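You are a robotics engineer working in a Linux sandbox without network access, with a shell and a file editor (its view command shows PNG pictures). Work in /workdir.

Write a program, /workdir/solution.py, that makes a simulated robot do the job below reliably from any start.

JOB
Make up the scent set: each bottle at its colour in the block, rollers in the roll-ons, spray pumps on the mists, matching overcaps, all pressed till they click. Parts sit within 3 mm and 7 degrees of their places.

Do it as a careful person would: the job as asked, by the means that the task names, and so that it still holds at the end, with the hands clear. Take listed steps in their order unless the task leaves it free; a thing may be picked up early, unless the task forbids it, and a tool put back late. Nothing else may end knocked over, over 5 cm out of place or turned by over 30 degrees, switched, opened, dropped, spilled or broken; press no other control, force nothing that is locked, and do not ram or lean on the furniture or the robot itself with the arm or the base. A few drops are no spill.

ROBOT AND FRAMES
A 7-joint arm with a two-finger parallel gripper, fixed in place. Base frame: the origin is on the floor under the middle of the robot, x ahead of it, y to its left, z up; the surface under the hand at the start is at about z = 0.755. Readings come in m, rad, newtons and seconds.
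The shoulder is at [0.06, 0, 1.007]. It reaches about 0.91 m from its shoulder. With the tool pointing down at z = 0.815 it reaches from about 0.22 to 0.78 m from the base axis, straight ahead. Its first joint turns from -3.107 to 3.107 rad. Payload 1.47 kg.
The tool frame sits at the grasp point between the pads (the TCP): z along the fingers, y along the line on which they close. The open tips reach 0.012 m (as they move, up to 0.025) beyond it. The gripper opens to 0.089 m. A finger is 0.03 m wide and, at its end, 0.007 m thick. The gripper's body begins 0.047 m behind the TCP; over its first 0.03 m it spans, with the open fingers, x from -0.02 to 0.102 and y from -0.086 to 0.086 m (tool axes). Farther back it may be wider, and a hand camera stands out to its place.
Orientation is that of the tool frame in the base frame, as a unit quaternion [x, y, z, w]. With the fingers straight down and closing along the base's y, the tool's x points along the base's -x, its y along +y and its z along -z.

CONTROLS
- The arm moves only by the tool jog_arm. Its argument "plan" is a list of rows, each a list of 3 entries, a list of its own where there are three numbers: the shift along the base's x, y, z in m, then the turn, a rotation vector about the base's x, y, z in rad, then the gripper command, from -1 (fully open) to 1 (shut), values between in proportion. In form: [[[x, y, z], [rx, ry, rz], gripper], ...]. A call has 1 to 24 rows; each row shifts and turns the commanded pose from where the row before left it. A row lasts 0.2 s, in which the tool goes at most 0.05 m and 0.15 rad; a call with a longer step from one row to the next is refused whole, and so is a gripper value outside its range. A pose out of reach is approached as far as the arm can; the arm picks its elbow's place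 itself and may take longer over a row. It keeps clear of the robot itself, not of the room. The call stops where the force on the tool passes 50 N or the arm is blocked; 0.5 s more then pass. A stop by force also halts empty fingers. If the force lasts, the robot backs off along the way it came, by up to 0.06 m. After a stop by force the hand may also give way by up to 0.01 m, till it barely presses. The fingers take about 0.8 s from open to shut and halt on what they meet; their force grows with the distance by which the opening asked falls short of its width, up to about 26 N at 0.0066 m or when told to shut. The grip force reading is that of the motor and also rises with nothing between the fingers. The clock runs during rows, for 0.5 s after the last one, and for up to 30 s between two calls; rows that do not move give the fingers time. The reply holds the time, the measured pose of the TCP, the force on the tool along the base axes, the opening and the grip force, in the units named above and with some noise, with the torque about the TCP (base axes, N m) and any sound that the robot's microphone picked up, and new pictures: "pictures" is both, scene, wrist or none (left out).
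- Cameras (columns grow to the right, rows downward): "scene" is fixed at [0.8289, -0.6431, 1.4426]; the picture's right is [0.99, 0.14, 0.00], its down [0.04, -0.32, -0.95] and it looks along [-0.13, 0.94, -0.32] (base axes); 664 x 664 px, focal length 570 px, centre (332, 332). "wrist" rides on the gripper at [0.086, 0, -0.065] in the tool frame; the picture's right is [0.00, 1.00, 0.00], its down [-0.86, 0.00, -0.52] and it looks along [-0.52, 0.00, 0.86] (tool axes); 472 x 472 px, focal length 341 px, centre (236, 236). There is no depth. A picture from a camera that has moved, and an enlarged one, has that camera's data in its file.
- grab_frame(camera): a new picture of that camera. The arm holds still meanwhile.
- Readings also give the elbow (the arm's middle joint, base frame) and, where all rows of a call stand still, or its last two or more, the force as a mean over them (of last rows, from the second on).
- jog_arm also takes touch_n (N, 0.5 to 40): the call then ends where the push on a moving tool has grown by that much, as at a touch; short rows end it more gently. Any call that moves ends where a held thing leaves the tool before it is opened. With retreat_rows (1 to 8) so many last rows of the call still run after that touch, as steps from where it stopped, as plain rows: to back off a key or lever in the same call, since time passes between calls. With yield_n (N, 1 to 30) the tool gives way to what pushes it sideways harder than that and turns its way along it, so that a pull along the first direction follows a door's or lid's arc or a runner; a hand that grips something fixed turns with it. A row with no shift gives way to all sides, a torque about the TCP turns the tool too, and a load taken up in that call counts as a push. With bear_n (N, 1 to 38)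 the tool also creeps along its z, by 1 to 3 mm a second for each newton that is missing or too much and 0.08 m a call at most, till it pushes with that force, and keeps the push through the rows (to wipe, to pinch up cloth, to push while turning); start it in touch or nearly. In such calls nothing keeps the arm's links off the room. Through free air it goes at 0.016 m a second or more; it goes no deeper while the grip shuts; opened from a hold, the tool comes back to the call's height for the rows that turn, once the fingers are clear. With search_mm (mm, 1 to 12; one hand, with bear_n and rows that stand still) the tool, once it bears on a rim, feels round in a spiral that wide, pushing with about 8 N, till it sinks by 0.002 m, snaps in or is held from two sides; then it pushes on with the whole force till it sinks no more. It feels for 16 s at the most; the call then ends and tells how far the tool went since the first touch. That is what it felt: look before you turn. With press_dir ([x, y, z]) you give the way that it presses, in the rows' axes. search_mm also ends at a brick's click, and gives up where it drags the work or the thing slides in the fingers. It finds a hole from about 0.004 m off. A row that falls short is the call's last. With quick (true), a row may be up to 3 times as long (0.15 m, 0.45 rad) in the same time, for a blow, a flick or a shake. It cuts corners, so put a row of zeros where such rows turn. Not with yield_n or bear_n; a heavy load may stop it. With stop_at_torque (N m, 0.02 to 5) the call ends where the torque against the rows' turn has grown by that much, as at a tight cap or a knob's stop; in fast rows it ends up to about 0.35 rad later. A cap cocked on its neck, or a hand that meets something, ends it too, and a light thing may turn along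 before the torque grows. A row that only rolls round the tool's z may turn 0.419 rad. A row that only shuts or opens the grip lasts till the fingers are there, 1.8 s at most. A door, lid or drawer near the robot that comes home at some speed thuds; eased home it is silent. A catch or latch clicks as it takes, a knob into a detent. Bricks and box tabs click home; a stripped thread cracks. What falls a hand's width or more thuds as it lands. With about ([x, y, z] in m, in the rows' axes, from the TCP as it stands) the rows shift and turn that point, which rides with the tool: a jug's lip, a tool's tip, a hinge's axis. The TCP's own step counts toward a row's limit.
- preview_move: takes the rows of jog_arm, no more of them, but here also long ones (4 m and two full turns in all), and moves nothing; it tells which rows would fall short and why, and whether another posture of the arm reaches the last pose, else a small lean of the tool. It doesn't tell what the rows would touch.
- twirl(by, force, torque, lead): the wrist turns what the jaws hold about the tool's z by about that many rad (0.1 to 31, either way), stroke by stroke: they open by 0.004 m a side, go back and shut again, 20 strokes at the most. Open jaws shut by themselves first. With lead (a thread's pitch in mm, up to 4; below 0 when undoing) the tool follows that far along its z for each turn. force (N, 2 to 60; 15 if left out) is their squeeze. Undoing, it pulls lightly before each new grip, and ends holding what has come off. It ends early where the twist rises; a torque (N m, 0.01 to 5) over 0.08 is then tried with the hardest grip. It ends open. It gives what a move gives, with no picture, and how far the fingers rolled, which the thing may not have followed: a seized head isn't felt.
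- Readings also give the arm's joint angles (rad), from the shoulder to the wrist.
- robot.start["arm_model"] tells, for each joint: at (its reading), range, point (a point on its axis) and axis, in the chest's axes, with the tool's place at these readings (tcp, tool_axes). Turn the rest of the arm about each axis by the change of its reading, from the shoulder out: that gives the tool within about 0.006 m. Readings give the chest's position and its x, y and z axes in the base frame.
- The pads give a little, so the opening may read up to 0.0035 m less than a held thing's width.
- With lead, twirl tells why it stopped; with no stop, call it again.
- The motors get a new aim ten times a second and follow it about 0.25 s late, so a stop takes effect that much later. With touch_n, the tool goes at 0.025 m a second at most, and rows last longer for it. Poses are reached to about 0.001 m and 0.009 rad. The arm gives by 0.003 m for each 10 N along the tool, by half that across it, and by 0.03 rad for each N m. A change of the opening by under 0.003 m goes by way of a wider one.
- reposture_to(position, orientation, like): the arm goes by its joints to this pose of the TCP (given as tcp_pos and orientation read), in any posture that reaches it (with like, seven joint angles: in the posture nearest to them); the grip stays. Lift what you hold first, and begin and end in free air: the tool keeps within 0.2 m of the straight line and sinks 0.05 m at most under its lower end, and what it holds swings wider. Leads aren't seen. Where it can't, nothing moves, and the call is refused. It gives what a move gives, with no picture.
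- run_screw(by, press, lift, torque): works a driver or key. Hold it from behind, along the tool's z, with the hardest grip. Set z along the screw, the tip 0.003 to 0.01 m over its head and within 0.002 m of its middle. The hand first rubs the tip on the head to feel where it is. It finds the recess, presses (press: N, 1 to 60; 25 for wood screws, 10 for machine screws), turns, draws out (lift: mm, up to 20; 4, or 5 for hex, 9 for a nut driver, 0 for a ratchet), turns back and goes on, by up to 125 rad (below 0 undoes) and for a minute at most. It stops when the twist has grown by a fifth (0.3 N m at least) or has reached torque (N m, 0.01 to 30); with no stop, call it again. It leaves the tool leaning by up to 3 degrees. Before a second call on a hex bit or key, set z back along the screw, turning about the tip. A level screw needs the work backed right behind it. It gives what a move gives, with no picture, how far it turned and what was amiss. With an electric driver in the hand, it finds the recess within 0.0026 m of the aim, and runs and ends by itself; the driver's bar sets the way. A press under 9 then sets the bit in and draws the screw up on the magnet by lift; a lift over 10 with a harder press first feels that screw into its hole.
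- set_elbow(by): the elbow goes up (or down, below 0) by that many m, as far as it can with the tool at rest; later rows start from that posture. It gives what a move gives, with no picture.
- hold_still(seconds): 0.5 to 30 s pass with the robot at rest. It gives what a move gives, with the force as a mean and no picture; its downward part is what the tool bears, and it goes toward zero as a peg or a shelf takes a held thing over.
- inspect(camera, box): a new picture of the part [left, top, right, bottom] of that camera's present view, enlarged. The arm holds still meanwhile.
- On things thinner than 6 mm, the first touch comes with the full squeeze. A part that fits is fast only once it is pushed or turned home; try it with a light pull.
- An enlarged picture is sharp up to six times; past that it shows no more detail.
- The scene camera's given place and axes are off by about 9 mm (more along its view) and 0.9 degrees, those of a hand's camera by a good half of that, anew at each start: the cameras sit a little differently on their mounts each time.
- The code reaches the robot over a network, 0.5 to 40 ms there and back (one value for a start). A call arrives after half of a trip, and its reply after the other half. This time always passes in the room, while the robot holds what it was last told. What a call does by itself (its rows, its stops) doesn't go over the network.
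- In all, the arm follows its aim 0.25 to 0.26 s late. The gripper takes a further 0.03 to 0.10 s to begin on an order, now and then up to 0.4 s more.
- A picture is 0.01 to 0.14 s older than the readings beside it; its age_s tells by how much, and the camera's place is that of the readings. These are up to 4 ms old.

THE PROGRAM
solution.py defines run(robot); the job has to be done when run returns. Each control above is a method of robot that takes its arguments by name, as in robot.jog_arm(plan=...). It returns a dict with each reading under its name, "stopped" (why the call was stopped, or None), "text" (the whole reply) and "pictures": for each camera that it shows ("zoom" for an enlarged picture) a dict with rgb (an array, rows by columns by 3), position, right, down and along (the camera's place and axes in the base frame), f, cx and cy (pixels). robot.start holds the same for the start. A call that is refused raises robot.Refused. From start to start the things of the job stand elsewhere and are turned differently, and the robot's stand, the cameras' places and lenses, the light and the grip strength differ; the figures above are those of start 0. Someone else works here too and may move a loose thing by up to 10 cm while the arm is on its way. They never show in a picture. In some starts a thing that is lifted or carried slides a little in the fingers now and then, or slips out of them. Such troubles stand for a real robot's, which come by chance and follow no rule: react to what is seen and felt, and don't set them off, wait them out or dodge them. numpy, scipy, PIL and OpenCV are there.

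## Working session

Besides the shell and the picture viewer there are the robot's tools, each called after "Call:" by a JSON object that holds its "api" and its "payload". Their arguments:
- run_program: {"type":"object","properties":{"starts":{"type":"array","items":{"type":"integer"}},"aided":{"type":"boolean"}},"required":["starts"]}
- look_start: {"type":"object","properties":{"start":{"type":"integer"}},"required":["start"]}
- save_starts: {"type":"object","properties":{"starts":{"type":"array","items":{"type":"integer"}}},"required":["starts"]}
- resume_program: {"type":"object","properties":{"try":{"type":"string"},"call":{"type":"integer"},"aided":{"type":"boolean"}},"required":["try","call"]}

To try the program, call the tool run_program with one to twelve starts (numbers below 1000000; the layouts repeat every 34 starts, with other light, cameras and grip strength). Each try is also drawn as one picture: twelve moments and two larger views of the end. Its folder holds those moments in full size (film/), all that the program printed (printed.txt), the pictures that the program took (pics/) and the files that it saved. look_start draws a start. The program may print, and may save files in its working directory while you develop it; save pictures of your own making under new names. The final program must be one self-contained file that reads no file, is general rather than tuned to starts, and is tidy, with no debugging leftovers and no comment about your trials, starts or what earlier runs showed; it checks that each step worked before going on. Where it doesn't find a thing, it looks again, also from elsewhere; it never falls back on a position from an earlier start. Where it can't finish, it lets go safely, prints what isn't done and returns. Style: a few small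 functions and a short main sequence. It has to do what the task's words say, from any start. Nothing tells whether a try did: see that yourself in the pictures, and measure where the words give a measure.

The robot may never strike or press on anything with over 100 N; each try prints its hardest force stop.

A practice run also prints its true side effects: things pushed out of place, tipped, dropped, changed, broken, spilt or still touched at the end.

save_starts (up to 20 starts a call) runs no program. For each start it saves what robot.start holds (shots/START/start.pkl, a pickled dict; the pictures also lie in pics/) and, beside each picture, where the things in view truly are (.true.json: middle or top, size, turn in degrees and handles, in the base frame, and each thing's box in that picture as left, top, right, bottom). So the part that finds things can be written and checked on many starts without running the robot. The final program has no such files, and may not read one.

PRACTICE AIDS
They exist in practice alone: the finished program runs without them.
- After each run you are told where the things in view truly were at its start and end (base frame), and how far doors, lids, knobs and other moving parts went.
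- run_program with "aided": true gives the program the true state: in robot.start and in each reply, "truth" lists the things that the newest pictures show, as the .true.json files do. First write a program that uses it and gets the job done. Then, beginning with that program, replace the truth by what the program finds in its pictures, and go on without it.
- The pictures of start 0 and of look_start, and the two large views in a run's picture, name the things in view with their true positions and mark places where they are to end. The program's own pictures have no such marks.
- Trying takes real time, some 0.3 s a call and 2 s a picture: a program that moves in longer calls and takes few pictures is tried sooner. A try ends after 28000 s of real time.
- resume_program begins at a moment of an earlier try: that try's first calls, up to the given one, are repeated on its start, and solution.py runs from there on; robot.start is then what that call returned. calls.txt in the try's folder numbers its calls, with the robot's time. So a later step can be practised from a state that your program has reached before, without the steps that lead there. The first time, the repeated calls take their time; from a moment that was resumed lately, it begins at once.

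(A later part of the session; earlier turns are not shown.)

Call:
{"api": "run_program", "payload": {"starts": [0,1,3,4,5,6,7,8,12,16,26,27], "aided": true}}

```text
start 0: the program ran to its end; ended at 98 s after 120 calls; force stops 0; side effects: none; picture: runs/010_start0/film.png
truly, at the start (base frame, m): walnut scent block middle [0.376, 0.459, 0.768], turned -39.0 degrees; pink scent bottle middle [0.132, 0.656, 0.794], turned 108.0 degrees; blue scent bottle middle [0.222, 0.436, 0.785], turned 60.0 degrees; yellow scent bottle middle [0.235, 0.706, 0.794], turned 112.0 degrees; purple scent bottle middle [0.182, 0.488, 0.785], turned 106.0 degrees; green scent bottle middle [0.024, 0.643, 0.785], turned -49.0 degrees; roller ball plug middle [0.346, 0.331, 0.767], turned -105.0 degrees; spray pump middle [0.528, 0.11, 0.764], turned 17.0 degrees; roller ball plug middle [0.717, 0.279, 0.762], turned 3.0 degrees; spray pump middle [0.622, 0.082, 0.765], turned -69.0 degrees; roller ball plug middle [0.509, 0.454, 0.767], turned -120.0 degrees; pink overcap middle [0.629, 0.196, 0.78], turned 63.0 degrees; blue overcap middle [0.554, 0.316, 0.782], turned -130.0 degrees; yellow overcap middle [0.679, 0.164, 0.78], turned -44.0 degrees; purple overcap middle [0.624, 0.321, 0.773], turned 73.0 degrees; green overcap middle [0.573, 0.243, 0.78], turned -49.0 degrees
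truly, at the end (base frame, m): walnut scent block middle [0.376, 0.459, 0.768], turned -39.0 degrees; pink scent bottle middle [0.132, 0.656, 0.794], turned 108.0 degrees; blue scent bottle middle [0.222, 0.436, 0.785], turned 60.0 degrees; yellow scent bottle middle [0.235, 0.706, 0.794], turned 112.0 degrees; purple scent bottle middle [0.182, 0.488, 0.785], turned 106.0 degrees; green scent bottle middle [0.024, 0.643, 0.785], turned -49.0 degrees; roller ball plug middle [0.346, 0.331, 0.767], turned -105.0 degrees; spray pump middle [0.528, 0.11, 0.764], turned 17.0 degrees; roller ball plug middle [0.717, 0.279, 0.762], turned 3.0 degrees; spray pump middle [0.622, 0.082, 0.765], turned -69.0 degrees; pink overcap middle [0.629, 0.196, 0.78], turned 63.0 degrees; blue overcap middle [0.554, 0.316, 0.782], turned -130.0 degrees; yellow overcap middle [0.679, 0.164, 0.78], turned -44.0 degrees; purple overcap middle [0.624, 0.321, 0.773], turned 73.0 degrees; green overcap middle [0.573, 0.243, 0.78], turned -49.0 degrees; closure board middle [0.584, 0.21, 0.782], turned -44.0 degrees

start 1: the program ran to its end; ended at 94 s after 114 calls; force stops 0; side effects: none; picture: runs/010_start1/film.png
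truly, at the start (base frame, m): walnut scent block middle [0.279, 0.512, 0.768], turned -55.0 degrees; pink scent bottle middle [0.054, 0.698, 0.794], turned -165.0 degrees; blue scent bottle middle [0.19, 0.462, 0.785], turned -12.0 degrees; yellow scent bottle middle [0.135, 0.637, 0.794], turned 80.0 degrees; purple scent bottle middle [0.013, 0.648, 0.794], turned -110.0 degrees; roller ball plug middle [0.663, 0.167, 0.767], turned -42.0 degrees; spray pump middle [0.467, 0.176, 0.773], turned -138.0 degrees; roller ball plug middle [0.289, 0.325, 0.767], turned 123.0 degrees; spray pump middle [0.504, 0.164, 0.8], turned -49.0 degrees; roller ball plug middle [0.272, 0.374, 0.767], turned 161.0 degrees; pink overcap middle [0.485, 0.247, 0.78], turned 3.0 degrees; blue overcap middle [0.414, 0.387, 0.782], turned 129.0 degrees; yellow overcap middle [0.553, 0.206, 0.78], turned -49.0 degrees; purple overcap middle [0.455, 0.32, 0.782], turned -49.0 degrees; green overcap middle [0.543, 0.357, 0.771], turned 169.0 degrees; small funnel middle [0.343, 0.633, 0.78], turned -45.0 degrees
truly, at the end (base frame, m): walnut scent block middle [0.279, 0.512, 0.768], turned -55.0 degrees; purple scent bottle middle [0.013, 0.648, 0.794], turned -110.0 degrees; green scent bottle middle [0.016, 0.802, 0.785], turned -10.0 degrees; roller ball plug middle [0.663, 0.167, 0.767], turned -42.0 degrees; spray pump middle [0.467, 0.176, 0.773], turned -138.0 degrees; roller ball plug middle [0.289, 0.325, 0.767], turned 123.0 degrees; spray pump middle [0.504, 0.164, 0.8], turned -49.0 degrees; roller ball plug middle [0.272, 0.374, 0.767], turned 161.0 degrees; pink overcap middle [0.485, 0.247, 0.78], turned 3.0 degrees; blue overcap middle [0.414, 0.387, 0.782], turned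 129.0 degrees; yellow overcap middle [0.553, 0.206, 0.78], turned -49.0 degrees; purple overcap middle [0.455, 0.32, 0.782], turned -49.0 degrees; green overcap middle [0.543, 0.357, 0.771], turned 169.0 degrees; white stir bar middle [0.668, 0.329, 0.767], turned -15.0 degrees; trinket dish middle [0.668, 0.329, 0.767], turned -45.0 degrees; pink mixing spatula middle [0.752, 0.278, 0.757], turned 39.0 degrees
truly, parts that move: kitchen scale tare button slides from 0 (shut) to 2 (open) mm: -0 at the start, -0 to -0 on the way, -0 at the end

start 3: the program ran to its end; ended at 100 s after 116 calls; force stops 0; side effects: none; picture: runs/010_start3/film.png
truly, at the start (base frame, m): walnut scent block middle [0.282, 0.403, 0.768], turned -40.0 degrees; pink scent bottle middle [0.078, 0.724, 0.785], turned 24.0 degrees; blue scent bottle middle [0.111, 0.475, 0.794], turned -172.0 degrees; yellow scent bottle middle [0.153, 0.652, 0.785], turned 138.0 degrees; purple scent bottle middle [0.044, 0.497, 0.794], turned 75.0 degrees; green scent bottle middle [0.039, 0.589, 0.794], turned -50.0 degrees; roller ball plug middle [0.331, 0.195, 0.767], turned -144.0 degrees; spray pump middle [0.437, 0.127, 0.765], turned 3.0 degrees; roller ball plug middle [0.604, 0.048, 0.767], turned 176.0 degrees; spray pump middle [0.471, 0.057, 0.764], turned 56.0 degrees; roller ball plug middle [0.462, 0.198, 0.776], turned -91.0 degrees; pink overcap middle [0.56, 0.281, 0.771], turned -27.0 degrees; blue overcap middle [0.466, 0.346, 0.767], turned 136.0 degrees; yellow overcap middle [0.574, 0.15, 0.78], turned -45.0 degrees; purple overcap middle [0.509, 0.332, 0.773], turned 67.0 degrees; green overcap middle [0.484, 0.265, 0.78], turned -138.0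 degrees
truly, at the end (base frame, m): walnut scent block middle [0.282, 0.403, 0.768], turned -40.0 degrees; pink scent bottle middle [0.078, 0.724, 0.785], turned 24.0 degrees; blue scent bottle middle [0.111, 0.475, 0.794], turned -172.0 degrees; yellow scent bottle middle [0.153, 0.652, 0.785], turned 138.0 degrees; purple scent bottle middle [0.044, 0.497, 0.794], turned 75.0 degrees; green scent bottle middle [0.039, 0.589, 0.794], turned -50.0 degrees; roller ball plug middle [0.331, 0.195, 0.767], turned -144.0 degrees; spray pump middle [0.437, 0.127, 0.765], turned 3.0 degrees; roller ball plug middle [0.604, 0.048, 0.767], turned 176.0 degrees; spray pump middle [0.471, 0.057, 0.764], turned 56.0 degrees; roller ball plug middle [0.462, 0.198, 0.776], turned -91.0 degrees; pink overcap middle [0.56, 0.281, 0.771], turned -27.0 degrees; blue overcap middle [0.466, 0.346, 0.767], turned 136.0 degrees; yellow overcap middle [0.574, 0.15, 0.78], turned -45.0 degrees; purple overcap middle [0.509, 0.332, 0.773], turned 67.0 degrees; green overcap middle [0.484, 0.265, 0.78], turned -138.0 degrees

start 4: the program ran to its end; ended at 97 s after 118 calls; force stops 0; side effects: none; picture: runs/010_start4/film.png
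truly, at the start (base frame, m): walnut scent block middle [0.435, 0.391, 0.768], turned -22.0 degrees; pink scent bottle middle [0.278, 0.629, 0.794], turned -112.0 degrees; blue scent bottle middle [0.22, 0.448, 0.785], turned -142.0 degrees; yellow scent bottle middle [0.325, 0.536, 0.794], turned -85.0 degrees; purple scent bottle middle [0.155, 0.518, 0.785], turned -63.0 degrees; green scent bottle middle [0.12, 0.671, 0.785], turned -134.0 degrees; roller ball plug middle [0.752, 0.248, 0.762], turned -74.0 degrees; spray pump middle [0.607, 0.135, 0.773], turned 143.0 degrees; roller ball plug middle [0.628, 0.03, 0.767], turned -90.0 degrees; spray pump middle [0.723, 0.06, 0.773], turned 133.0 degrees; roller ball plug middle [0.861, 0.019, 0.767], turned 21.0 degrees; pink overcap middle [0.708, 0.111, 0.78], turned -87.0 degrees; blue overcap middle [0.614, 0.319, 0.767], turned 177.0 degrees; yellow overcap middle [0.788, 0.123, 0.78], turned 16.0 degrees; purple overcap middle [0.683, 0.285, 0.773], turned 165.0 degrees; green overcap middle [0.636, 0.217, 0.78], turned 31.0 degrees
truly, at the end (base frame, m): walnut scent block middle [0.435, 0.391, 0.768], turned -22.0 degrees; pink scent bottle middle [0.278, 0.629, 0.794], turned -112.0 degrees; blue scent bottle middle [0.22, 0.448, 0.785], turned -142.0 degrees; yellow scent bottle middle [0.325, 0.536, 0.794], turned -85.0 degrees; purple scent bottle middle [0.155, 0.518, 0.785], turned -63.0 degrees; green scent bottle middle [0.12, 0.671, 0.785], turned -134.0 degrees; roller ball plug middle [0.752, 0.248, 0.762], turned -74.0 degrees; spray pump middle [0.607, 0.135, 0.773], turned 143.0 degrees; roller ball plug middle [0.628, 0.03, 0.767], turned -90.0 degrees; spray pump middle [0.723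, 0.06, 0.773], turned 133.0 degrees; roller ball plug middle [0.861, 0.019, 0.767], turned 21.0 degrees; pink overcap middle [0.708, 0.111, 0.78], turned -87.0 degrees; blue overcap middle [0.614, 0.319, 0.767], turned 177.0 degrees; yellow overcap middle [0.788, 0.123, 0.78], turned 16.0 degrees; purple overcap middle [0.683, 0.285, 0.773], turned 165.0 degrees; green overcap middle [0.636, 0.217, 0.78], turned 31.0 degrees

start 5: the program ran to its end; ended at 101 s after 118 calls; force stops 0; side effects: none; picture: runs/010_start5/film.png
truly, at the start (base frame, m): walnut scent block middle [0.425, 0.511, 0.768], turned -41.0 degrees; pink scent bottle middle [0.285, 0.787, 0.767], turned 149.0 degrees; blue scent bottle middle [0.255, 0.537, 0.785], turned -134.0 degrees; yellow scent bottle middle [0.278, 0.672, 0.794], turned -44.0 degrees; purple scent bottle middle [0.167, 0.628, 0.767], turned -43.0 degrees; green scent bottle middle [0.198, 0.588, 0.785], turned 121.0 degrees; roller ball plug middle [0.38, 0.425, 0.767], turned -25.0 degrees; spray pump middle [0.62, 0.252, 0.773], turned 48.0 degrees; roller ball plug middle [0.703, 0.11, 0.767], turned 76.0 degrees; spray pump middle [0.649, 0.16, 0.779], turned -29.0 degrees; roller ball plug middle [0.46, 0.283, 0.767], turned 42.0 degrees; pink overcap middle [0.685, 0.254, 0.78], turned -45.0 degrees; blue overcap middle [0.57, 0.387, 0.782], turned -13.0 degrees; yellow overcap middle [0.695, 0.208, 0.78], turned -61.0 degrees; purple overcap middle [0.646, 0.409, 0.773], turned -61.0 degrees; green overcap middle [0.691, 0.352, 0.771], turned -172.0 degrees
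truly, at the end (base frame, m): walnut scent block middle [0.425, 0.511, 0.768], turned -41.0 degrees; pink scent bottle middle [0.285, 0.787, 0.767], turned 149.0 degrees; blue scent bottle middle [0.255, 0.537, 0.785], turned -134.0 degrees; yellow scent bottle middle [0.278, 0.672, 0.794], turned -44.0 degrees; purple scent bottle middle [0.167, 0.628, 0.767], turned -43.0 degrees; green scent bottle middle [0.198, 0.588, 0.785], turned 121.0 degrees; roller ball plug middle [0.38, 0.425, 0.767], turned -25.0 degrees; spray pump middle [0.62, 0.252, 0.773], turned 48.0 degrees; roller ball plug middle [0.703, 0.11, 0.767], turned 76.0 degrees; spray pump middle [0.649, 0.16, 0.779], turned -29.0 degrees; roller ball plug middle [0.46, 0.283, 0.767], turned 42.0 degrees; pink overcap middle [0.685, 0.254, 0.78], turned -45.0 degrees; blue overcap middle [0.57, 0.387, 0.782], turned -13.0 degrees; yellow overcap middle [0.695, 0.208, 0.78], turned -61.0 degrees; purple overcap middle [0.646, 0.409, 0.773], turned -61.0 degrees; green overcap middle [0.691, 0.352, 0.771], turned -172.0 degrees

start 6: the program ran to its end; ended at 109 s after 120 calls; force stops 0; side effects: none; picture: runs/010_start6/film.png
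truly, at the start (base frame, m): walnut scent block middle [0.423, 0.448, 0.768], turned -40.0 degrees; pink scent bottle middle [0.261, 0.747, 0.767], turned -45.0 degrees; blue scent bottle middle [0.27, 0.444, 0.785], turned 170.0 degrees; yellow scent bottle middle [0.284, 0.619, 0.794], turned -45.0 degrees; purple scent bottle middle [0.122, 0.586, 0.767], turned 133.0 degrees; green scent bottle middle [0.111, 0.687, 0.767], turned -136.0 degrees; roller ball plug middle [0.537, 0.224, 0.767], turned -18.0 degrees; spray pump middle [0.605, 0.14, 0.764], turned -43.0 degrees; roller ball plug middle [0.496, 0.511, 0.767], turned -143.0 degrees; spray pump middle [0.638, 0.106, 0.764], turned -5.0 degrees; roller ball plug middle [0.445, 0.288, 0.767], turned 176.0 degrees; pink overcap middle [0.716, 0.221, 0.78], turned -45.0 degrees; blue overcap middle [0.674, 0.359, 0.773], turned -167.0 degrees; yellow overcap middle [0.826, 0.172, 0.767], turned -94.0 degrees; purple overcap middle [0.645, 0.292, 0.782], turned -45.0 degrees; green overcap middle [0.749, 0.265, 0.771], turned 141.0 degrees
truly, at the end (base frame, m): walnut scent block middle [0.423, 0.448, 0.768], turned -40.0 degrees; pink scent bottle middle [0.261, 0.747, 0.767], turned -45.0 degrees; blue scent bottle middle [0.27, 0.444, 0.785], turned 170.0 degrees; yellow scent bottle middle [0.284, 0.619, 0.794], turned -45.0 degrees; purple scent bottle middle [0.122, 0.586, 0.767], turned 133.0 degrees; green scent bottle middle [0.111, 0.687, 0.767], turned -136.0 degrees; roller ball plug middle [0.537, 0.224, 0.767], turned -18.0 degrees; spray pump middle [0.605, 0.14, 0.764], turned -43.0 degrees; roller ball plug middle [0.496, 0.511, 0.767], turned -143.0 degrees; spray pump middle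 [0.638, 0.106, 0.764], turned -5.0 degrees; roller ball plug middle [0.445, 0.288, 0.767], turned 176.0 degrees; pink overcap middle [0.716, 0.221, 0.78], turned -45.0 degrees; blue overcap middle [0.674, 0.359, 0.773], turned -167.0 degrees; yellow overcap middle [0.826, 0.172, 0.767], turned -94.0 degrees; purple overcap middle [0.645, 0.292, 0.782], turned -45.0 degrees; green overcap middle [0.749, 0.265, 0.771], turned 141.0 degrees

start 7: the program ran to its end; ended at 97 s after 120 calls; force stops 0; side effects: none; picture: runs/010_start7/film.png
truly, at the start (base frame, m): walnut scent block middle [0.402, 0.382, 0.768], turned -39.0 degrees; pink scent bottle middle [0.219, 0.62, 0.794], turned -48.0 degrees; blue scent bottle middle [0.308, 0.341, 0.785], turned -58.0 degrees; yellow scent bottle middle [0.228, 0.573, 0.794], turned 55.0 degrees; purple scent bottle middle [0.097, 0.549, 0.785], turned -174.0 degrees; green scent bottle middle [0.133, 0.518, 0.785], turned 43.0 degrees; roller ball plug middle [0.367, 0.302, 0.767], turned 79.0 degrees; spray pump middle [0.581, 0.075, 0.766], turned -66.0 degrees; roller ball plug middle [0.485, 0.148, 0.767], turned 163.0 degrees; spray pump middle [0.606, 0.06, 0.77], turned -22.0 degrees; roller ball plug middle [0.577, 0.0, 0.767], turned -45.0 degrees; pink overcap middle [0.69, 0.186, 0.771], turned 64.0 degrees; blue overcap middle [0.621, 0.283, 0.773], turned -68.0 degrees; yellow overcap middle [0.68, 0.115, 0.78], turned -45.0 degrees; purple overcap middle [0.574, 0.221, 0.782], turned -45.0 degrees; green overcap middle [0.609, 0.186, 0.78], turned -45.0 degrees
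truly, at the end (base frame, m): walnut scent block middle [0.402, 0.382, 0.768], turned -39.0 degrees; pink scent bottle middle [0.219, 0.62, 0.794], turned -48.0 degrees; blue scent bottle middle [0.308, 0.341, 0.785], turned -58.0 degrees; yellow scent bottle middle [0.228, 0.573, 0.794], turned 55.0 degrees; purple scent bottle middle [0.097, 0.549, 0.785], turned -174.0 degrees; green scent bottle middle [0.133, 0.518, 0.785], turned 43.0 degrees; spray pump middle [0.581, 0.075, 0.766], turned -66.0 degrees; roller ball plug middle [0.485, 0.148, 0.767], turned 163.0 degrees; spray pump middle [0.606, 0.06, 0.77], turned -22.0 degrees; roller ball plug middle [0.577, 0.0, 0.767], turned -45.0 degrees; pink overcap middle [0.69, 0.186, 0.771], turned 64.0 degrees; blue overcap middle [0.621, 0.283, 0.773], turned -68.0 degrees; yellow overcap middle [0.68, 0.115, 0.78], turned -45.0 degrees; purple overcap middle [0.574, 0.221, 0.782], turned -45.0 degrees; green overcap middle [0.609, 0.186, 0.78], turned -45.0 degrees; closure board middle [0.587, 0.163, 0.782], turned -45.0 degrees

start 8: the program ran to its end; ended at 95 s after 120 calls; force stops 0; side effects: none; picture: runs/010_start8/film.png
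truly, at the start (base frame, m): walnut scent block middle [0.394, 0.374, 0.768], turned -47.0 degrees; pink scent bottle middle [0.162, 0.682, 0.794], turned 31.0 degrees; blue scent bottle middle [0.262, 0.378, 0.785], turned -143.0 degrees; yellow scent bottle middle [0.196, 0.594, 0.794], turned -94.0 degrees; purple scent bottle middle [0.07, 0.566, 0.785], turned -130.0 degrees; green scent bottle middle [0.025, 0.637, 0.785], turned -80.0 degrees; roller ball plug middle [0.388, 0.499, 0.767], turned -146.0 degrees; spray pump middle [0.6, 0.105, 0.8], turned -45.0 degrees; roller ball plug middle [0.646, -0.011, 0.767], turned -134.0 degrees; spray pump middle [0.624, 0.03, 0.765], turned -71.0 degrees; roller ball plug middle [0.5, 0.365, 0.767], turned -126.0 degrees; pink overcap middle [0.679, 0.195, 0.767], turned 126.0 degrees; blue overcap middle [0.571, 0.312, 0.773], turned 138.0 degrees; yellow overcap middle [0.711, 0.107, 0.78], turned 10.0 degrees; purple overcap middle [0.629, 0.284, 0.773], turned 3.0 degrees; green overcap middle [0.597, 0.162, 0.78], turned 97.0 degrees
truly, at the end (base frame, m): walnut scent block middle [0.394, 0.374, 0.768], turned -47.0 degrees; pink scent bottle middle [0.162, 0.682, 0.794], turned 31.0 degrees; blue scent bottle middle [0.262, 0.378, 0.785], turned -143.0 degrees; yellow scent bottle middle [0.196, 0.594, 0.794], turned -94.0 degrees; purple scent bottle middle [0.07, 0.566, 0.785], turned -130.0 degrees; green scent bottle middle [0.025, 0.637, 0.785], turned -80.0 degrees; roller ball plug middle [0.388, 0.499, 0.767], turned -146.0 degrees; spray pump middle [0.6, 0.105, 0.8], turned -45.0 degrees; roller ball plug middle [0.646, -0.011, 0.767], turned -134.0 degrees; spray pump middle [0.624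, 0.03, 0.765], turned -71.0 degrees; roller ball plug middle [0.5, 0.365, 0.767], turned -126.0 degrees; pink overcap middle [0.679, 0.195, 0.767], turned 126.0 degrees; blue overcap middle [0.571, 0.312, 0.773], turned 138.0 degrees; yellow overcap middle [0.711, 0.107, 0.78], turned 10.0 degrees; purple overcap middle [0.629, 0.284, 0.773], turned 3.0 degrees; green overcap middle [0.597, 0.162, 0.78], turned 97.0 degrees

start 12: the program ran to its end; ended at 97 s after 118 calls; force stops 0; side effects: none; picture: runs/010_start12/film.png
truly, at the start (base frame, m): walnut scent block middle [0.396, 0.396, 0.768], turned -45.0 degrees; pink scent bottle middle [0.18, 0.699, 0.785], turned -22.0 degrees; blue scent bottle middle [0.125, 0.478, 0.785], turned -130.0 degrees; yellow scent bottle middle [0.276, 0.613, 0.775], turned -27.0 degrees; purple scent bottle middle [0.059, 0.555, 0.767], turned -42.0 degrees; green scent bottle middle [0.06, 0.639, 0.785], turned -53.0 degrees; roller ball plug middle [0.363, 0.233, 0.767], turned 127.0 degrees; spray pump middle [0.52, 0.087, 0.773], turned -140.0 degrees; roller ball plug middle [0.557, 0.266, 0.767], turned 20.0 degrees; spray pump middle [0.591, -0.024, 0.764], turned -84.0 degrees; roller ball plug middle [0.51, 0.375, 0.767], turned -50.0 degrees; pink overcap middle [0.576, 0.103, 0.78], turned 83.0 degrees; blue overcap middle [0.496, 0.224, 0.782], turned -43.0 degrees; yellow overcap middle [0.666, 0.102, 0.78], turned -57.0 degrees; purple overcap middle [0.533, 0.189, 0.782], turned -43.0 degrees; green overcap middle [0.631, 0.266, 0.771], turned -144.0 degrees
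truly, at the end (base frame, m): walnut scent block middle [0.396, 0.396, 0.768], turned -45.0 degrees; pink scent bottle middle [0.18, 0.699, 0.785], turned -22.0 degrees; blue scent bottle middle [0.125, 0.478, 0.785], turned -130.0 degrees; yellow scent bottle middle [0.276, 0.613, 0.775], turned -27.0 degrees; purple scent bottle middle [0.059, 0.555, 0.767], turned -42.0 degrees; green scent bottle middle [0.06, 0.639, 0.785], turned -53.0 degrees; roller ball plug middle [0.363, 0.233, 0.767], turned 127.0 degrees; spray pump middle [0.52, 0.087, 0.773], turned -140.0 degrees; roller ball plug middle [0.557, 0.266, 0.767], turned 20.0 degrees; spray pump middle [0.591, -0.024, 0.764], turned -84.0 degrees; roller ball plug middle [0.51, 0.375, 0.767], turned -50.0 degrees; pink overcap middle [0.576, 0.103, 0.78], turned 83.0 degrees; blue overcap middle [0.496, 0.224, 0.782], turned -43.0 degrees; yellow overcap middle [0.666, 0.102, 0.78], turned -57.0 degrees; purple overcap middle [0.533, 0.189, 0.782], turned -43.0 degrees; green overcap middle [0.631, 0.266, 0.771], turned -144.0 degrees

start 16: the program ran to its end; ended at 95 s after 116 calls; force stops 0; side effects: none; picture: runs/010_start16/film.png
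truly, at the start (base frame, m): walnut scent block middle [0.394, 0.346, 0.768], turned -55.0 degrees; pink scent bottle middle [0.244, 0.598, 0.767], turned -37.0 degrees; blue scent bottle middle [0.184, 0.368, 0.767], turned 166.0 degrees; yellow scent bottle middle [0.288, 0.545, 0.78], turned 115.0 degrees; purple scent bottle middle [0.181, 0.483, 0.794], turned -141.0 degrees; green scent bottle middle [0.072, 0.613, 0.785], turned 106.0 degrees; roller ball plug middle [0.573, -0.022, 0.767], turned -119.0 degrees; spray pump middle [0.616, 0.036, 0.773], turned 175.0 degrees; roller ball plug middle [0.73, -0.007, 0.767], turned 123.0 degrees; spray pump middle [0.587, -0.071, 0.764], turned -11.0 degrees; roller ball plug middle [0.322, 0.219, 0.767], turned 117.0 degrees; pink overcap middle [0.645, 0.079, 0.78], turned -45.0 degrees; blue overcap middle [0.55, 0.194, 0.782], turned -8.0 degrees; yellow overcap middle [0.702, 0.094, 0.771], turned 168.0 degrees; purple overcap middle [0.595, 0.168, 0.782], turned 180.0 degrees; green overcap middle [0.609, 0.115, 0.78], turned -45.0 degrees
truly, at the end (base frame, m): walnut scent block middle [0.394, 0.346, 0.768], turned -55.0 degrees; green scent bottle middle [0.072, 0.613, 0.785], turned 106.0 degrees; roller ball plug middle [0.573, -0.022, 0.767], turned -119.0 degrees; spray pump middle [0.616, 0.036, 0.773], turned 175.0 degrees; roller ball plug middle [0.73, -0.007, 0.767], turned 123.0 degrees; spray pump middle [0.587, -0.071, 0.764], turned -11.0 degrees; roller ball plug middle [0.322, 0.219, 0.767], turned 117.0 degrees; pink overcap middle [0.645, 0.079, 0.78], turned -45.0 degrees; blue overcap middle [0.55, 0.194, 0.782], turned -8.0 degrees; green overcap middle [0.609, 0.115, 0.78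], turned -45.0 degrees; closure board middle [0.587, 0.092, 0.782], turned -45.0 degrees; white stir bar middle [0.774, 0.152, 0.767], turned -15.0 degrees; trinket dish middle [0.774, 0.152, 0.767], turned -45.0 degrees; pink mixing spatula middle [0.858, 0.101, 0.757], turned 39.0 degrees; blue wiping cloth middle [0.959, 0.001, 0.758]; stir knob middle [0.828, 0.284, 0.788], turned to 0.0 degrees (shut 0.0, open 180.0)
truly, parts that move: stir knob turns from 0 (shut) to 180 (open) degrees: 0 at the start, 0 to 0 on the way, 0 at the end

start 26: the program ran to its end; ended at 94 s after 118 calls; force stops 0; side effects: none; picture: runs/010_start26/film.png
truly, at the start (base frame, m): walnut scent block middle [0.321, 0.478, 0.768], turned -36.0 degrees; pink scent bottle middle [0.115, 0.772, 0.785], turned -21.0 degrees; blue scent bottle middle [0.092, 0.506, 0.767], turned -38.0 degrees; yellow scent bottle middle [0.233, 0.665, 0.776], turned -60.0 degrees; purple scent bottle middle [-0.009, 0.599, 0.785], turned 43.0 degrees; green scent bottle middle [0.053, 0.807, 0.785], turned 100.0 degrees; roller ball plug middle [0.479, 0.384, 0.767], turned -48.0 degrees; spray pump middle [0.521, 0.2, 0.773], turned -19.0 degrees; roller ball plug middle [0.196, 0.479, 0.767], turned -12.0 degrees; spray pump middle [0.496, 0.098, 0.764], turned -64.0 degrees; roller ball plug middle [0.402, 0.275, 0.776], turned 116.0 degrees; pink overcap middle [0.601, 0.279, 0.767], turned -48.0 degrees; blue overcap middle [0.469, 0.321, 0.782], turned -46.0 degrees; yellow overcap middle [0.58, 0.182, 0.78], turned -132.0 degrees; purple overcap middle [0.504, 0.285, 0.782], turned -46.0 degrees; green overcap middle [0.539, 0.249, 0.78], turned -46.0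 degrees
truly, at the end (base frame, m): walnut scent block middle [0.321, 0.478, 0.768], turned -36.0 degrees; pink scent bottle middle [0.115, 0.772, 0.785], turned -21.0 degrees; blue scent bottle middle [0.092, 0.506, 0.767], turned -38.0 degrees; yellow scent bottle middle [0.233, 0.665, 0.776], turned -60.0 degrees; purple scent bottle middle [-0.009, 0.599, 0.785], turned 43.0 degrees; green scent bottle middle [0.053, 0.807, 0.785], turned 100.0 degrees; roller ball plug middle [0.479, 0.384, 0.767], turned -48.0 degrees; spray pump middle [0.521, 0.2, 0.773], turned -19.0 degrees; roller ball plug middle [0.196, 0.479, 0.767], turned -12.0 degrees; spray pump middle [0.496, 0.098, 0.764], turned -64.0 degrees; roller ball plug middle [0.402, 0.275, 0.776], turned 116.0 degrees; pink overcap middle [0.601, 0.279, 0.767], turned -48.0 degrees; blue overcap middle [0.469, 0.321, 0.782], turned -46.0 degrees; yellow overcap middle [0.58, 0.182, 0.78], turned -132.0 degrees; purple overcap middle [0.504, 0.285, 0.782], turned -46.0 degrees; green overcap middle [0.539, 0.249, 0.78], turned -46.0 degrees

start 27: the program ran to its end; ended at 104 s after 116 calls; force stops 0; side effects: none; picture: runs/010_start27/film.png
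truly, at the start (base frame, m): walnut scent block middle [0.29, 0.484, 0.768], turned -36.0 degrees; pink scent bottle middle [0.071, 0.767, 0.794], turned 102.0 degrees; blue scent bottle middle [0.153, 0.565, 0.777], turned 134.0 degrees; yellow scent bottle middle [0.096, 0.694, 0.794], turned -166.0 degrees; purple scent bottle middle [-0.03, 0.621, 0.785], turned -55.0 degrees; green scent bottle middle [-0.018, 0.694, 0.794], turned -25.0 degrees; roller ball plug middle [0.616, 0.246, 0.767], turned -17.0 degrees; spray pump middle [0.447, 0.159, 0.764], turned -99.0 degrees; roller ball plug middle [0.284, 0.309, 0.767], turned 151.0 degrees; spray pump middle [0.495, 0.122, 0.764], turned 141.0 degrees; roller ball plug middle [0.341, 0.249, 0.767], turned -153.0 degrees; pink overcap middle [0.533, 0.355, 0.771], turned 95.0 degrees; blue overcap middle [0.414, 0.357, 0.782], turned -42.0 degrees; yellow overcap middle [0.559, 0.196, 0.78], turned 109.0 degrees; purple overcap middle [0.498, 0.392, 0.773], turned 6.0 degrees; green overcap middle [0.477, 0.281, 0.78], turned 89.0 degrees
truly, at the end (base frame, m): walnut scent block middle [0.29, 0.484, 0.768], turned -36.0 degrees; pink scent bottle middle [0.071, 0.767, 0.794], turned 102.0 degrees; blue scent bottle middle [0.153, 0.565, 0.777], turned 134.0 degrees; yellow scent bottle middle [0.096, 0.694, 0.794], turned -166.0 degrees; purple scent bottle middle [-0.03, 0.621, 0.785], turned -55.0 degrees; green scent bottle middle [-0.018, 0.694, 0.794], turned -25.0 degrees; roller ball plug middle [0.616, 0.246, 0.767], turned -17.0 degrees; spray pump middle [0.447, 0.159, 0.764], turned -99.0 degrees; spray pump middle [0.495, 0.122, 0.764], turned 141.0 degrees; pink overcap middle [0.533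, 0.355, 0.771], turned 95.0 degrees; blue overcap middle [0.414, 0.357, 0.782], turned -42.0 degrees; yellow overcap middle [0.559, 0.196, 0.78], turned 109.0 degrees; purple overcap middle [0.498, 0.392, 0.773], turned 6.0 degrees; green overcap middle [0.477, 0.281, 0.78], turned 89.0 degrees; closure board middle [0.481, 0.269, 0.782], turned -45.0 degrees; white stir bar middle [0.668, 0.329, 0.767], turned -15.0 degrees
```

```bash
cd /workdir; df -h . | tail -1; du -sh runs
```

```text
/dev/vda        252G  2.3G   79G   3% /
836M	runs
```

```bash
cd /workdir; ls; cat dev/kin.py dev/vis.py dev/data.py
```

```text
dev
mont.py
pics
runs
shots
solution.py
start0
tab.py
tab2.py
import numpy as np
from scipy.spatial.transform import Rotation as Rot
UP=np.array([0.,0,1])
def unit(v):
    v=np.asarray(v,float); return v/np.maximum(np.linalg.norm(v,axis=-1,keepdims=True),1e-12)
def heading(a): return np.array([np.cos(a),np.sin(a),0.])
def frame(z,x):
    z=unit(z); y=unit(np.cross(z,x)); return np.stack([np.cross(y,z),y,z],-1)
def skew(a): return np.array([[0,-a[2],a[1]],[a[2],0,-a[0]],[-a[1],a[0],0]])
class Arm:
    def __init__(s,start):
        m=start['arm_model']; c=np.array(start['chest position'])
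        s.at=np.array(m['at']); s.range=np.array(m['range']); s.point=np.array(m['point'])+c; s.axis=unit(m['axis'])
        s.tcp=np.array(m['tcp'])+c; s.R=np.array(m['tool_axes']).T; s.shoulder=s.point[0]
        s.K=np.array([skew(a) for a in s.axis])
    def fk(s,q):
        q=np.atleast_2d(q); n=len(q); R=np.tile(np.eye(3),(n,1,1)); t=np.zeros((n,3)); P=[];A=[]
        for j in range(7):
            P.append(R@s.point[j]+t); A.append(R@s.axis[j])
            d=(q[:,j]-s.at[j])[:,None,None]
            R=R@(np.eye(3)+np.sin(d)*s.K[j]+(1-np.cos(d))*(s.K[j]@s.K[j]))
            t=P[-1]-R@s.point[j]
        return R@s.tcp+t,R@s.R,np.stack(P,1),np.stack(A,1)
    def ik(s,p,R,seed=None,steps=40):
        p=np.atleast_2d(p); R=np.asarray(R).reshape(-1,3,3); n=len(p)
        rest=np.tile([0,0.4,0,1.4,0,0.9,0.],(n,1)); w=p-0.2*R[:,:,2]-s.shoulder
        rest[:,0]=np.arctan2(w[:,1],w[:,0])
        q=rest.copy() if seed is None else np.broadcast_to(seed,(n,7)).copy()
        pull=np.array([0,0,0.15,0,0.1,0])*(seed is None)
        for i in range(steps):
            t,T,P,A=s.fk(q); z=T[:,:,2]
            e=np.concatenate([p-t,0.25*(R[:,:,2]-z)],1)
            J=np.concatenate([np.cross(A,t[:,None]-P),0.25*np.cross(A,z[:,None])],2)[:,:6].transpose(0,2,1)
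            bias=pull*(rest-q)[:,:6]*(i<steps-8)
            e=e-np.einsum('nij,nj->ni',J,bias)
            dq=bias+np.einsum('nji,nj->ni',J,np.linalg.solve(J@J.transpose(0,2,1)+2e-4*np.eye(6),e[...,None])[...,0])
            dq*=np.minimum(1,0.35/np.maximum(np.abs(dq).max(1,keepdims=True),1e-9))
            q[:,:6]=np.clip(q[:,:6]+dq,s.range[:6,0]+0.1,s.range[:6,1]-0.1)
        t,T,P,A=s.fk(q)
        q[:,6]+=np.arctan2(np.sum(R[:,:,0]*T[:,:,1],1),np.sum(R[:,:,0]*T[:,:,0],1))
        if seed is None: q[:,6]=(q[:,6]+np.pi)%(2*np.pi)-np.pi
        span=np.linalg.norm(P[:,5]-s.shoulder,axis=1)
        ok=(np.linalg.norm(p-t,axis=1)<0.002)&(np.linalg.norm(R[:,:,2]-T[:,:,2],axis=1)<0.01)&(np.abs(q[:,6])<s.range[6,1]-0.1)&(span<0.642)
        return q,ok,span
import cv2, numpy as np
from scipy.spatial.transform import Rotation as Rot
from kin import *
cv2.setNumThreads(1)
HUES={'pink':333,'blue':212,'yellow':48,'purple':263,'green':138}
def turn(v): return Rot.from_rotvec(v).as_matrix()
class Lens:
    def __init__(s): s.shift=np.zeros(3); s.turn=np.eye(3); s.white=np.ones(3)*160
class View:
    def __init__(s,pic,lens):
        s.rgb=pic['rgb']; s.lens=lens; s.f=pic['f']; s.mid=np.array([pic['cx'],pic['cy']])-0.5
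        s.c0=np.array(pic['position'],float); s.R0=frame(pic['along'],pic['right'])
    @property
    def R(s): return s.R0@s.lens.turn
    @property
    def c(s): return s.c0+s.R0@s.lens.shift
    def image(s): return (s.rgb/s.lens.white).astype(np.float32)
    def project(s,X):
        v=(X-s.c)@s.R; return s.f*v[...,:2]/np.maximum(v[...,2:],1e-3)+s.mid
    def rays(s,px):
        px=np.asarray(px,float)
        return np.concatenate([(px-s.mid)/s.f,np.ones_like(px[...,:1])],-1)@s.R.T
    def on_level(s,px,z):
        d=s.rays(px); return s.c+d*((z-s.c[2])/d[...,2:])
def sample(img,px,border=np.nan):
    px=np.asarray(px,np.float32); p=px.reshape(len(px),-1,2)
    out=cv2.remap(img,p,None,cv2.INTER_LINEAR,borderValue=(border,)*4)
    return out.reshape(px.shape[:-1]+img.shape[2:])
def colour_mask(img,name):
    h,s,v=cv2.split(cv2.cvtColor(img,cv2.COLOR_RGB2HSV))
    dh=np.abs((h-HUES[name]+180)%360-180)
    return (dh<(8 if name=='yellow' else 20))&(s>(0.5 if name=='yellow' else 0.25))&(v>0.12)
def patches(view,z):
    img=cv2.GaussianBlur(view.image(),(0,0),0.7); out=[]
    for name in HUES:
        for c in cv2.findContours(colour_mask(img,name).astype(np.uint8),cv2.RETR_EXTERNAL,cv2.CHAIN_APPROX_NONE)[0]:
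            if len(c)<30: continue
            w=view.on_level(c[:,0],z)[:,:2].astype(np.float32)*1000
            mid,size,_=cv2.minAreaRect(w)
            if 39<max(size)<52 and 7<min(size)<15: out.append((name,np.array(mid)/1000))
    return out
from scipy.optimize import least_squares
def edge_profiles(view,img,pts,tans,reach,step=1.0):
    px=view.project(pts); t=unit(view.project(pts+1e-4*tans)-px); n=np.stack([-t[:,1],t[:,0]],1)
    s=np.arange(-reach-1,reach+2)*step
    prof=sample(img,px[:,None]+s[:,None]*n[:,None])
    g=np.nan_to_num(np.linalg.norm(prof[:,2:]-prof[:,:-2],axis=2))
    sens=np.stack([np.sum((view.project(pts+1e-4*e)-px)*n,1) for e in np.eye(3)],1)/1e-4/step
    return g,sens
def peaks(g):
    k=np.clip(g.argmax(1),1,g.shape[1]-2); i=np.arange(len(g)); a,b,c=g[i,k-1],g[i,k],g[i,k+1]
    ok=(b>a)&(b>c)
    return k-g.shape[1]//2+np.clip(0.5*(a-c)/np.minimum(a-2*b+c,-1e-6),-1,1),b*ok
def rect(cx,cy,w,h,n):
    u=(np.arange(n)+0.5)/n-0.5; m=max(2,int(n*h/w)); v=(np.arange(m)+0.5)/m-0.5
    P=[(cx+w*a,cy+sg*h/2,0) for a in u for sg in(-1,1)]+[(cx+sg*w/2,cy+h*a*0.8,0) for a in v for sg in(-1,1)]
    T=[(1,0,0)]*(2*n)+[(0,1,0)]*(2*m)
    return np.array(P,float),np.array(T,float)
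import pickle,glob,numpy as np
from vis import *
def load(run):
    log=pickle.load(open(f'/workdir/runs/{run}/log.pkl','rb')); lens=Lens()
    views=[View(l[1],lens) for l in log]
    px=np.concatenate([v.rgb[::8,::8].reshape(-1,3) for v in views]).astype(float); g=px.mean(1)
    lo,hi=np.percentile(g,[70,95]); lens.white=px[(g>lo)&(g<hi)].mean(0)
    truth=max((l[3] for l in log),key=len)
    return views,lens,truth,log
```

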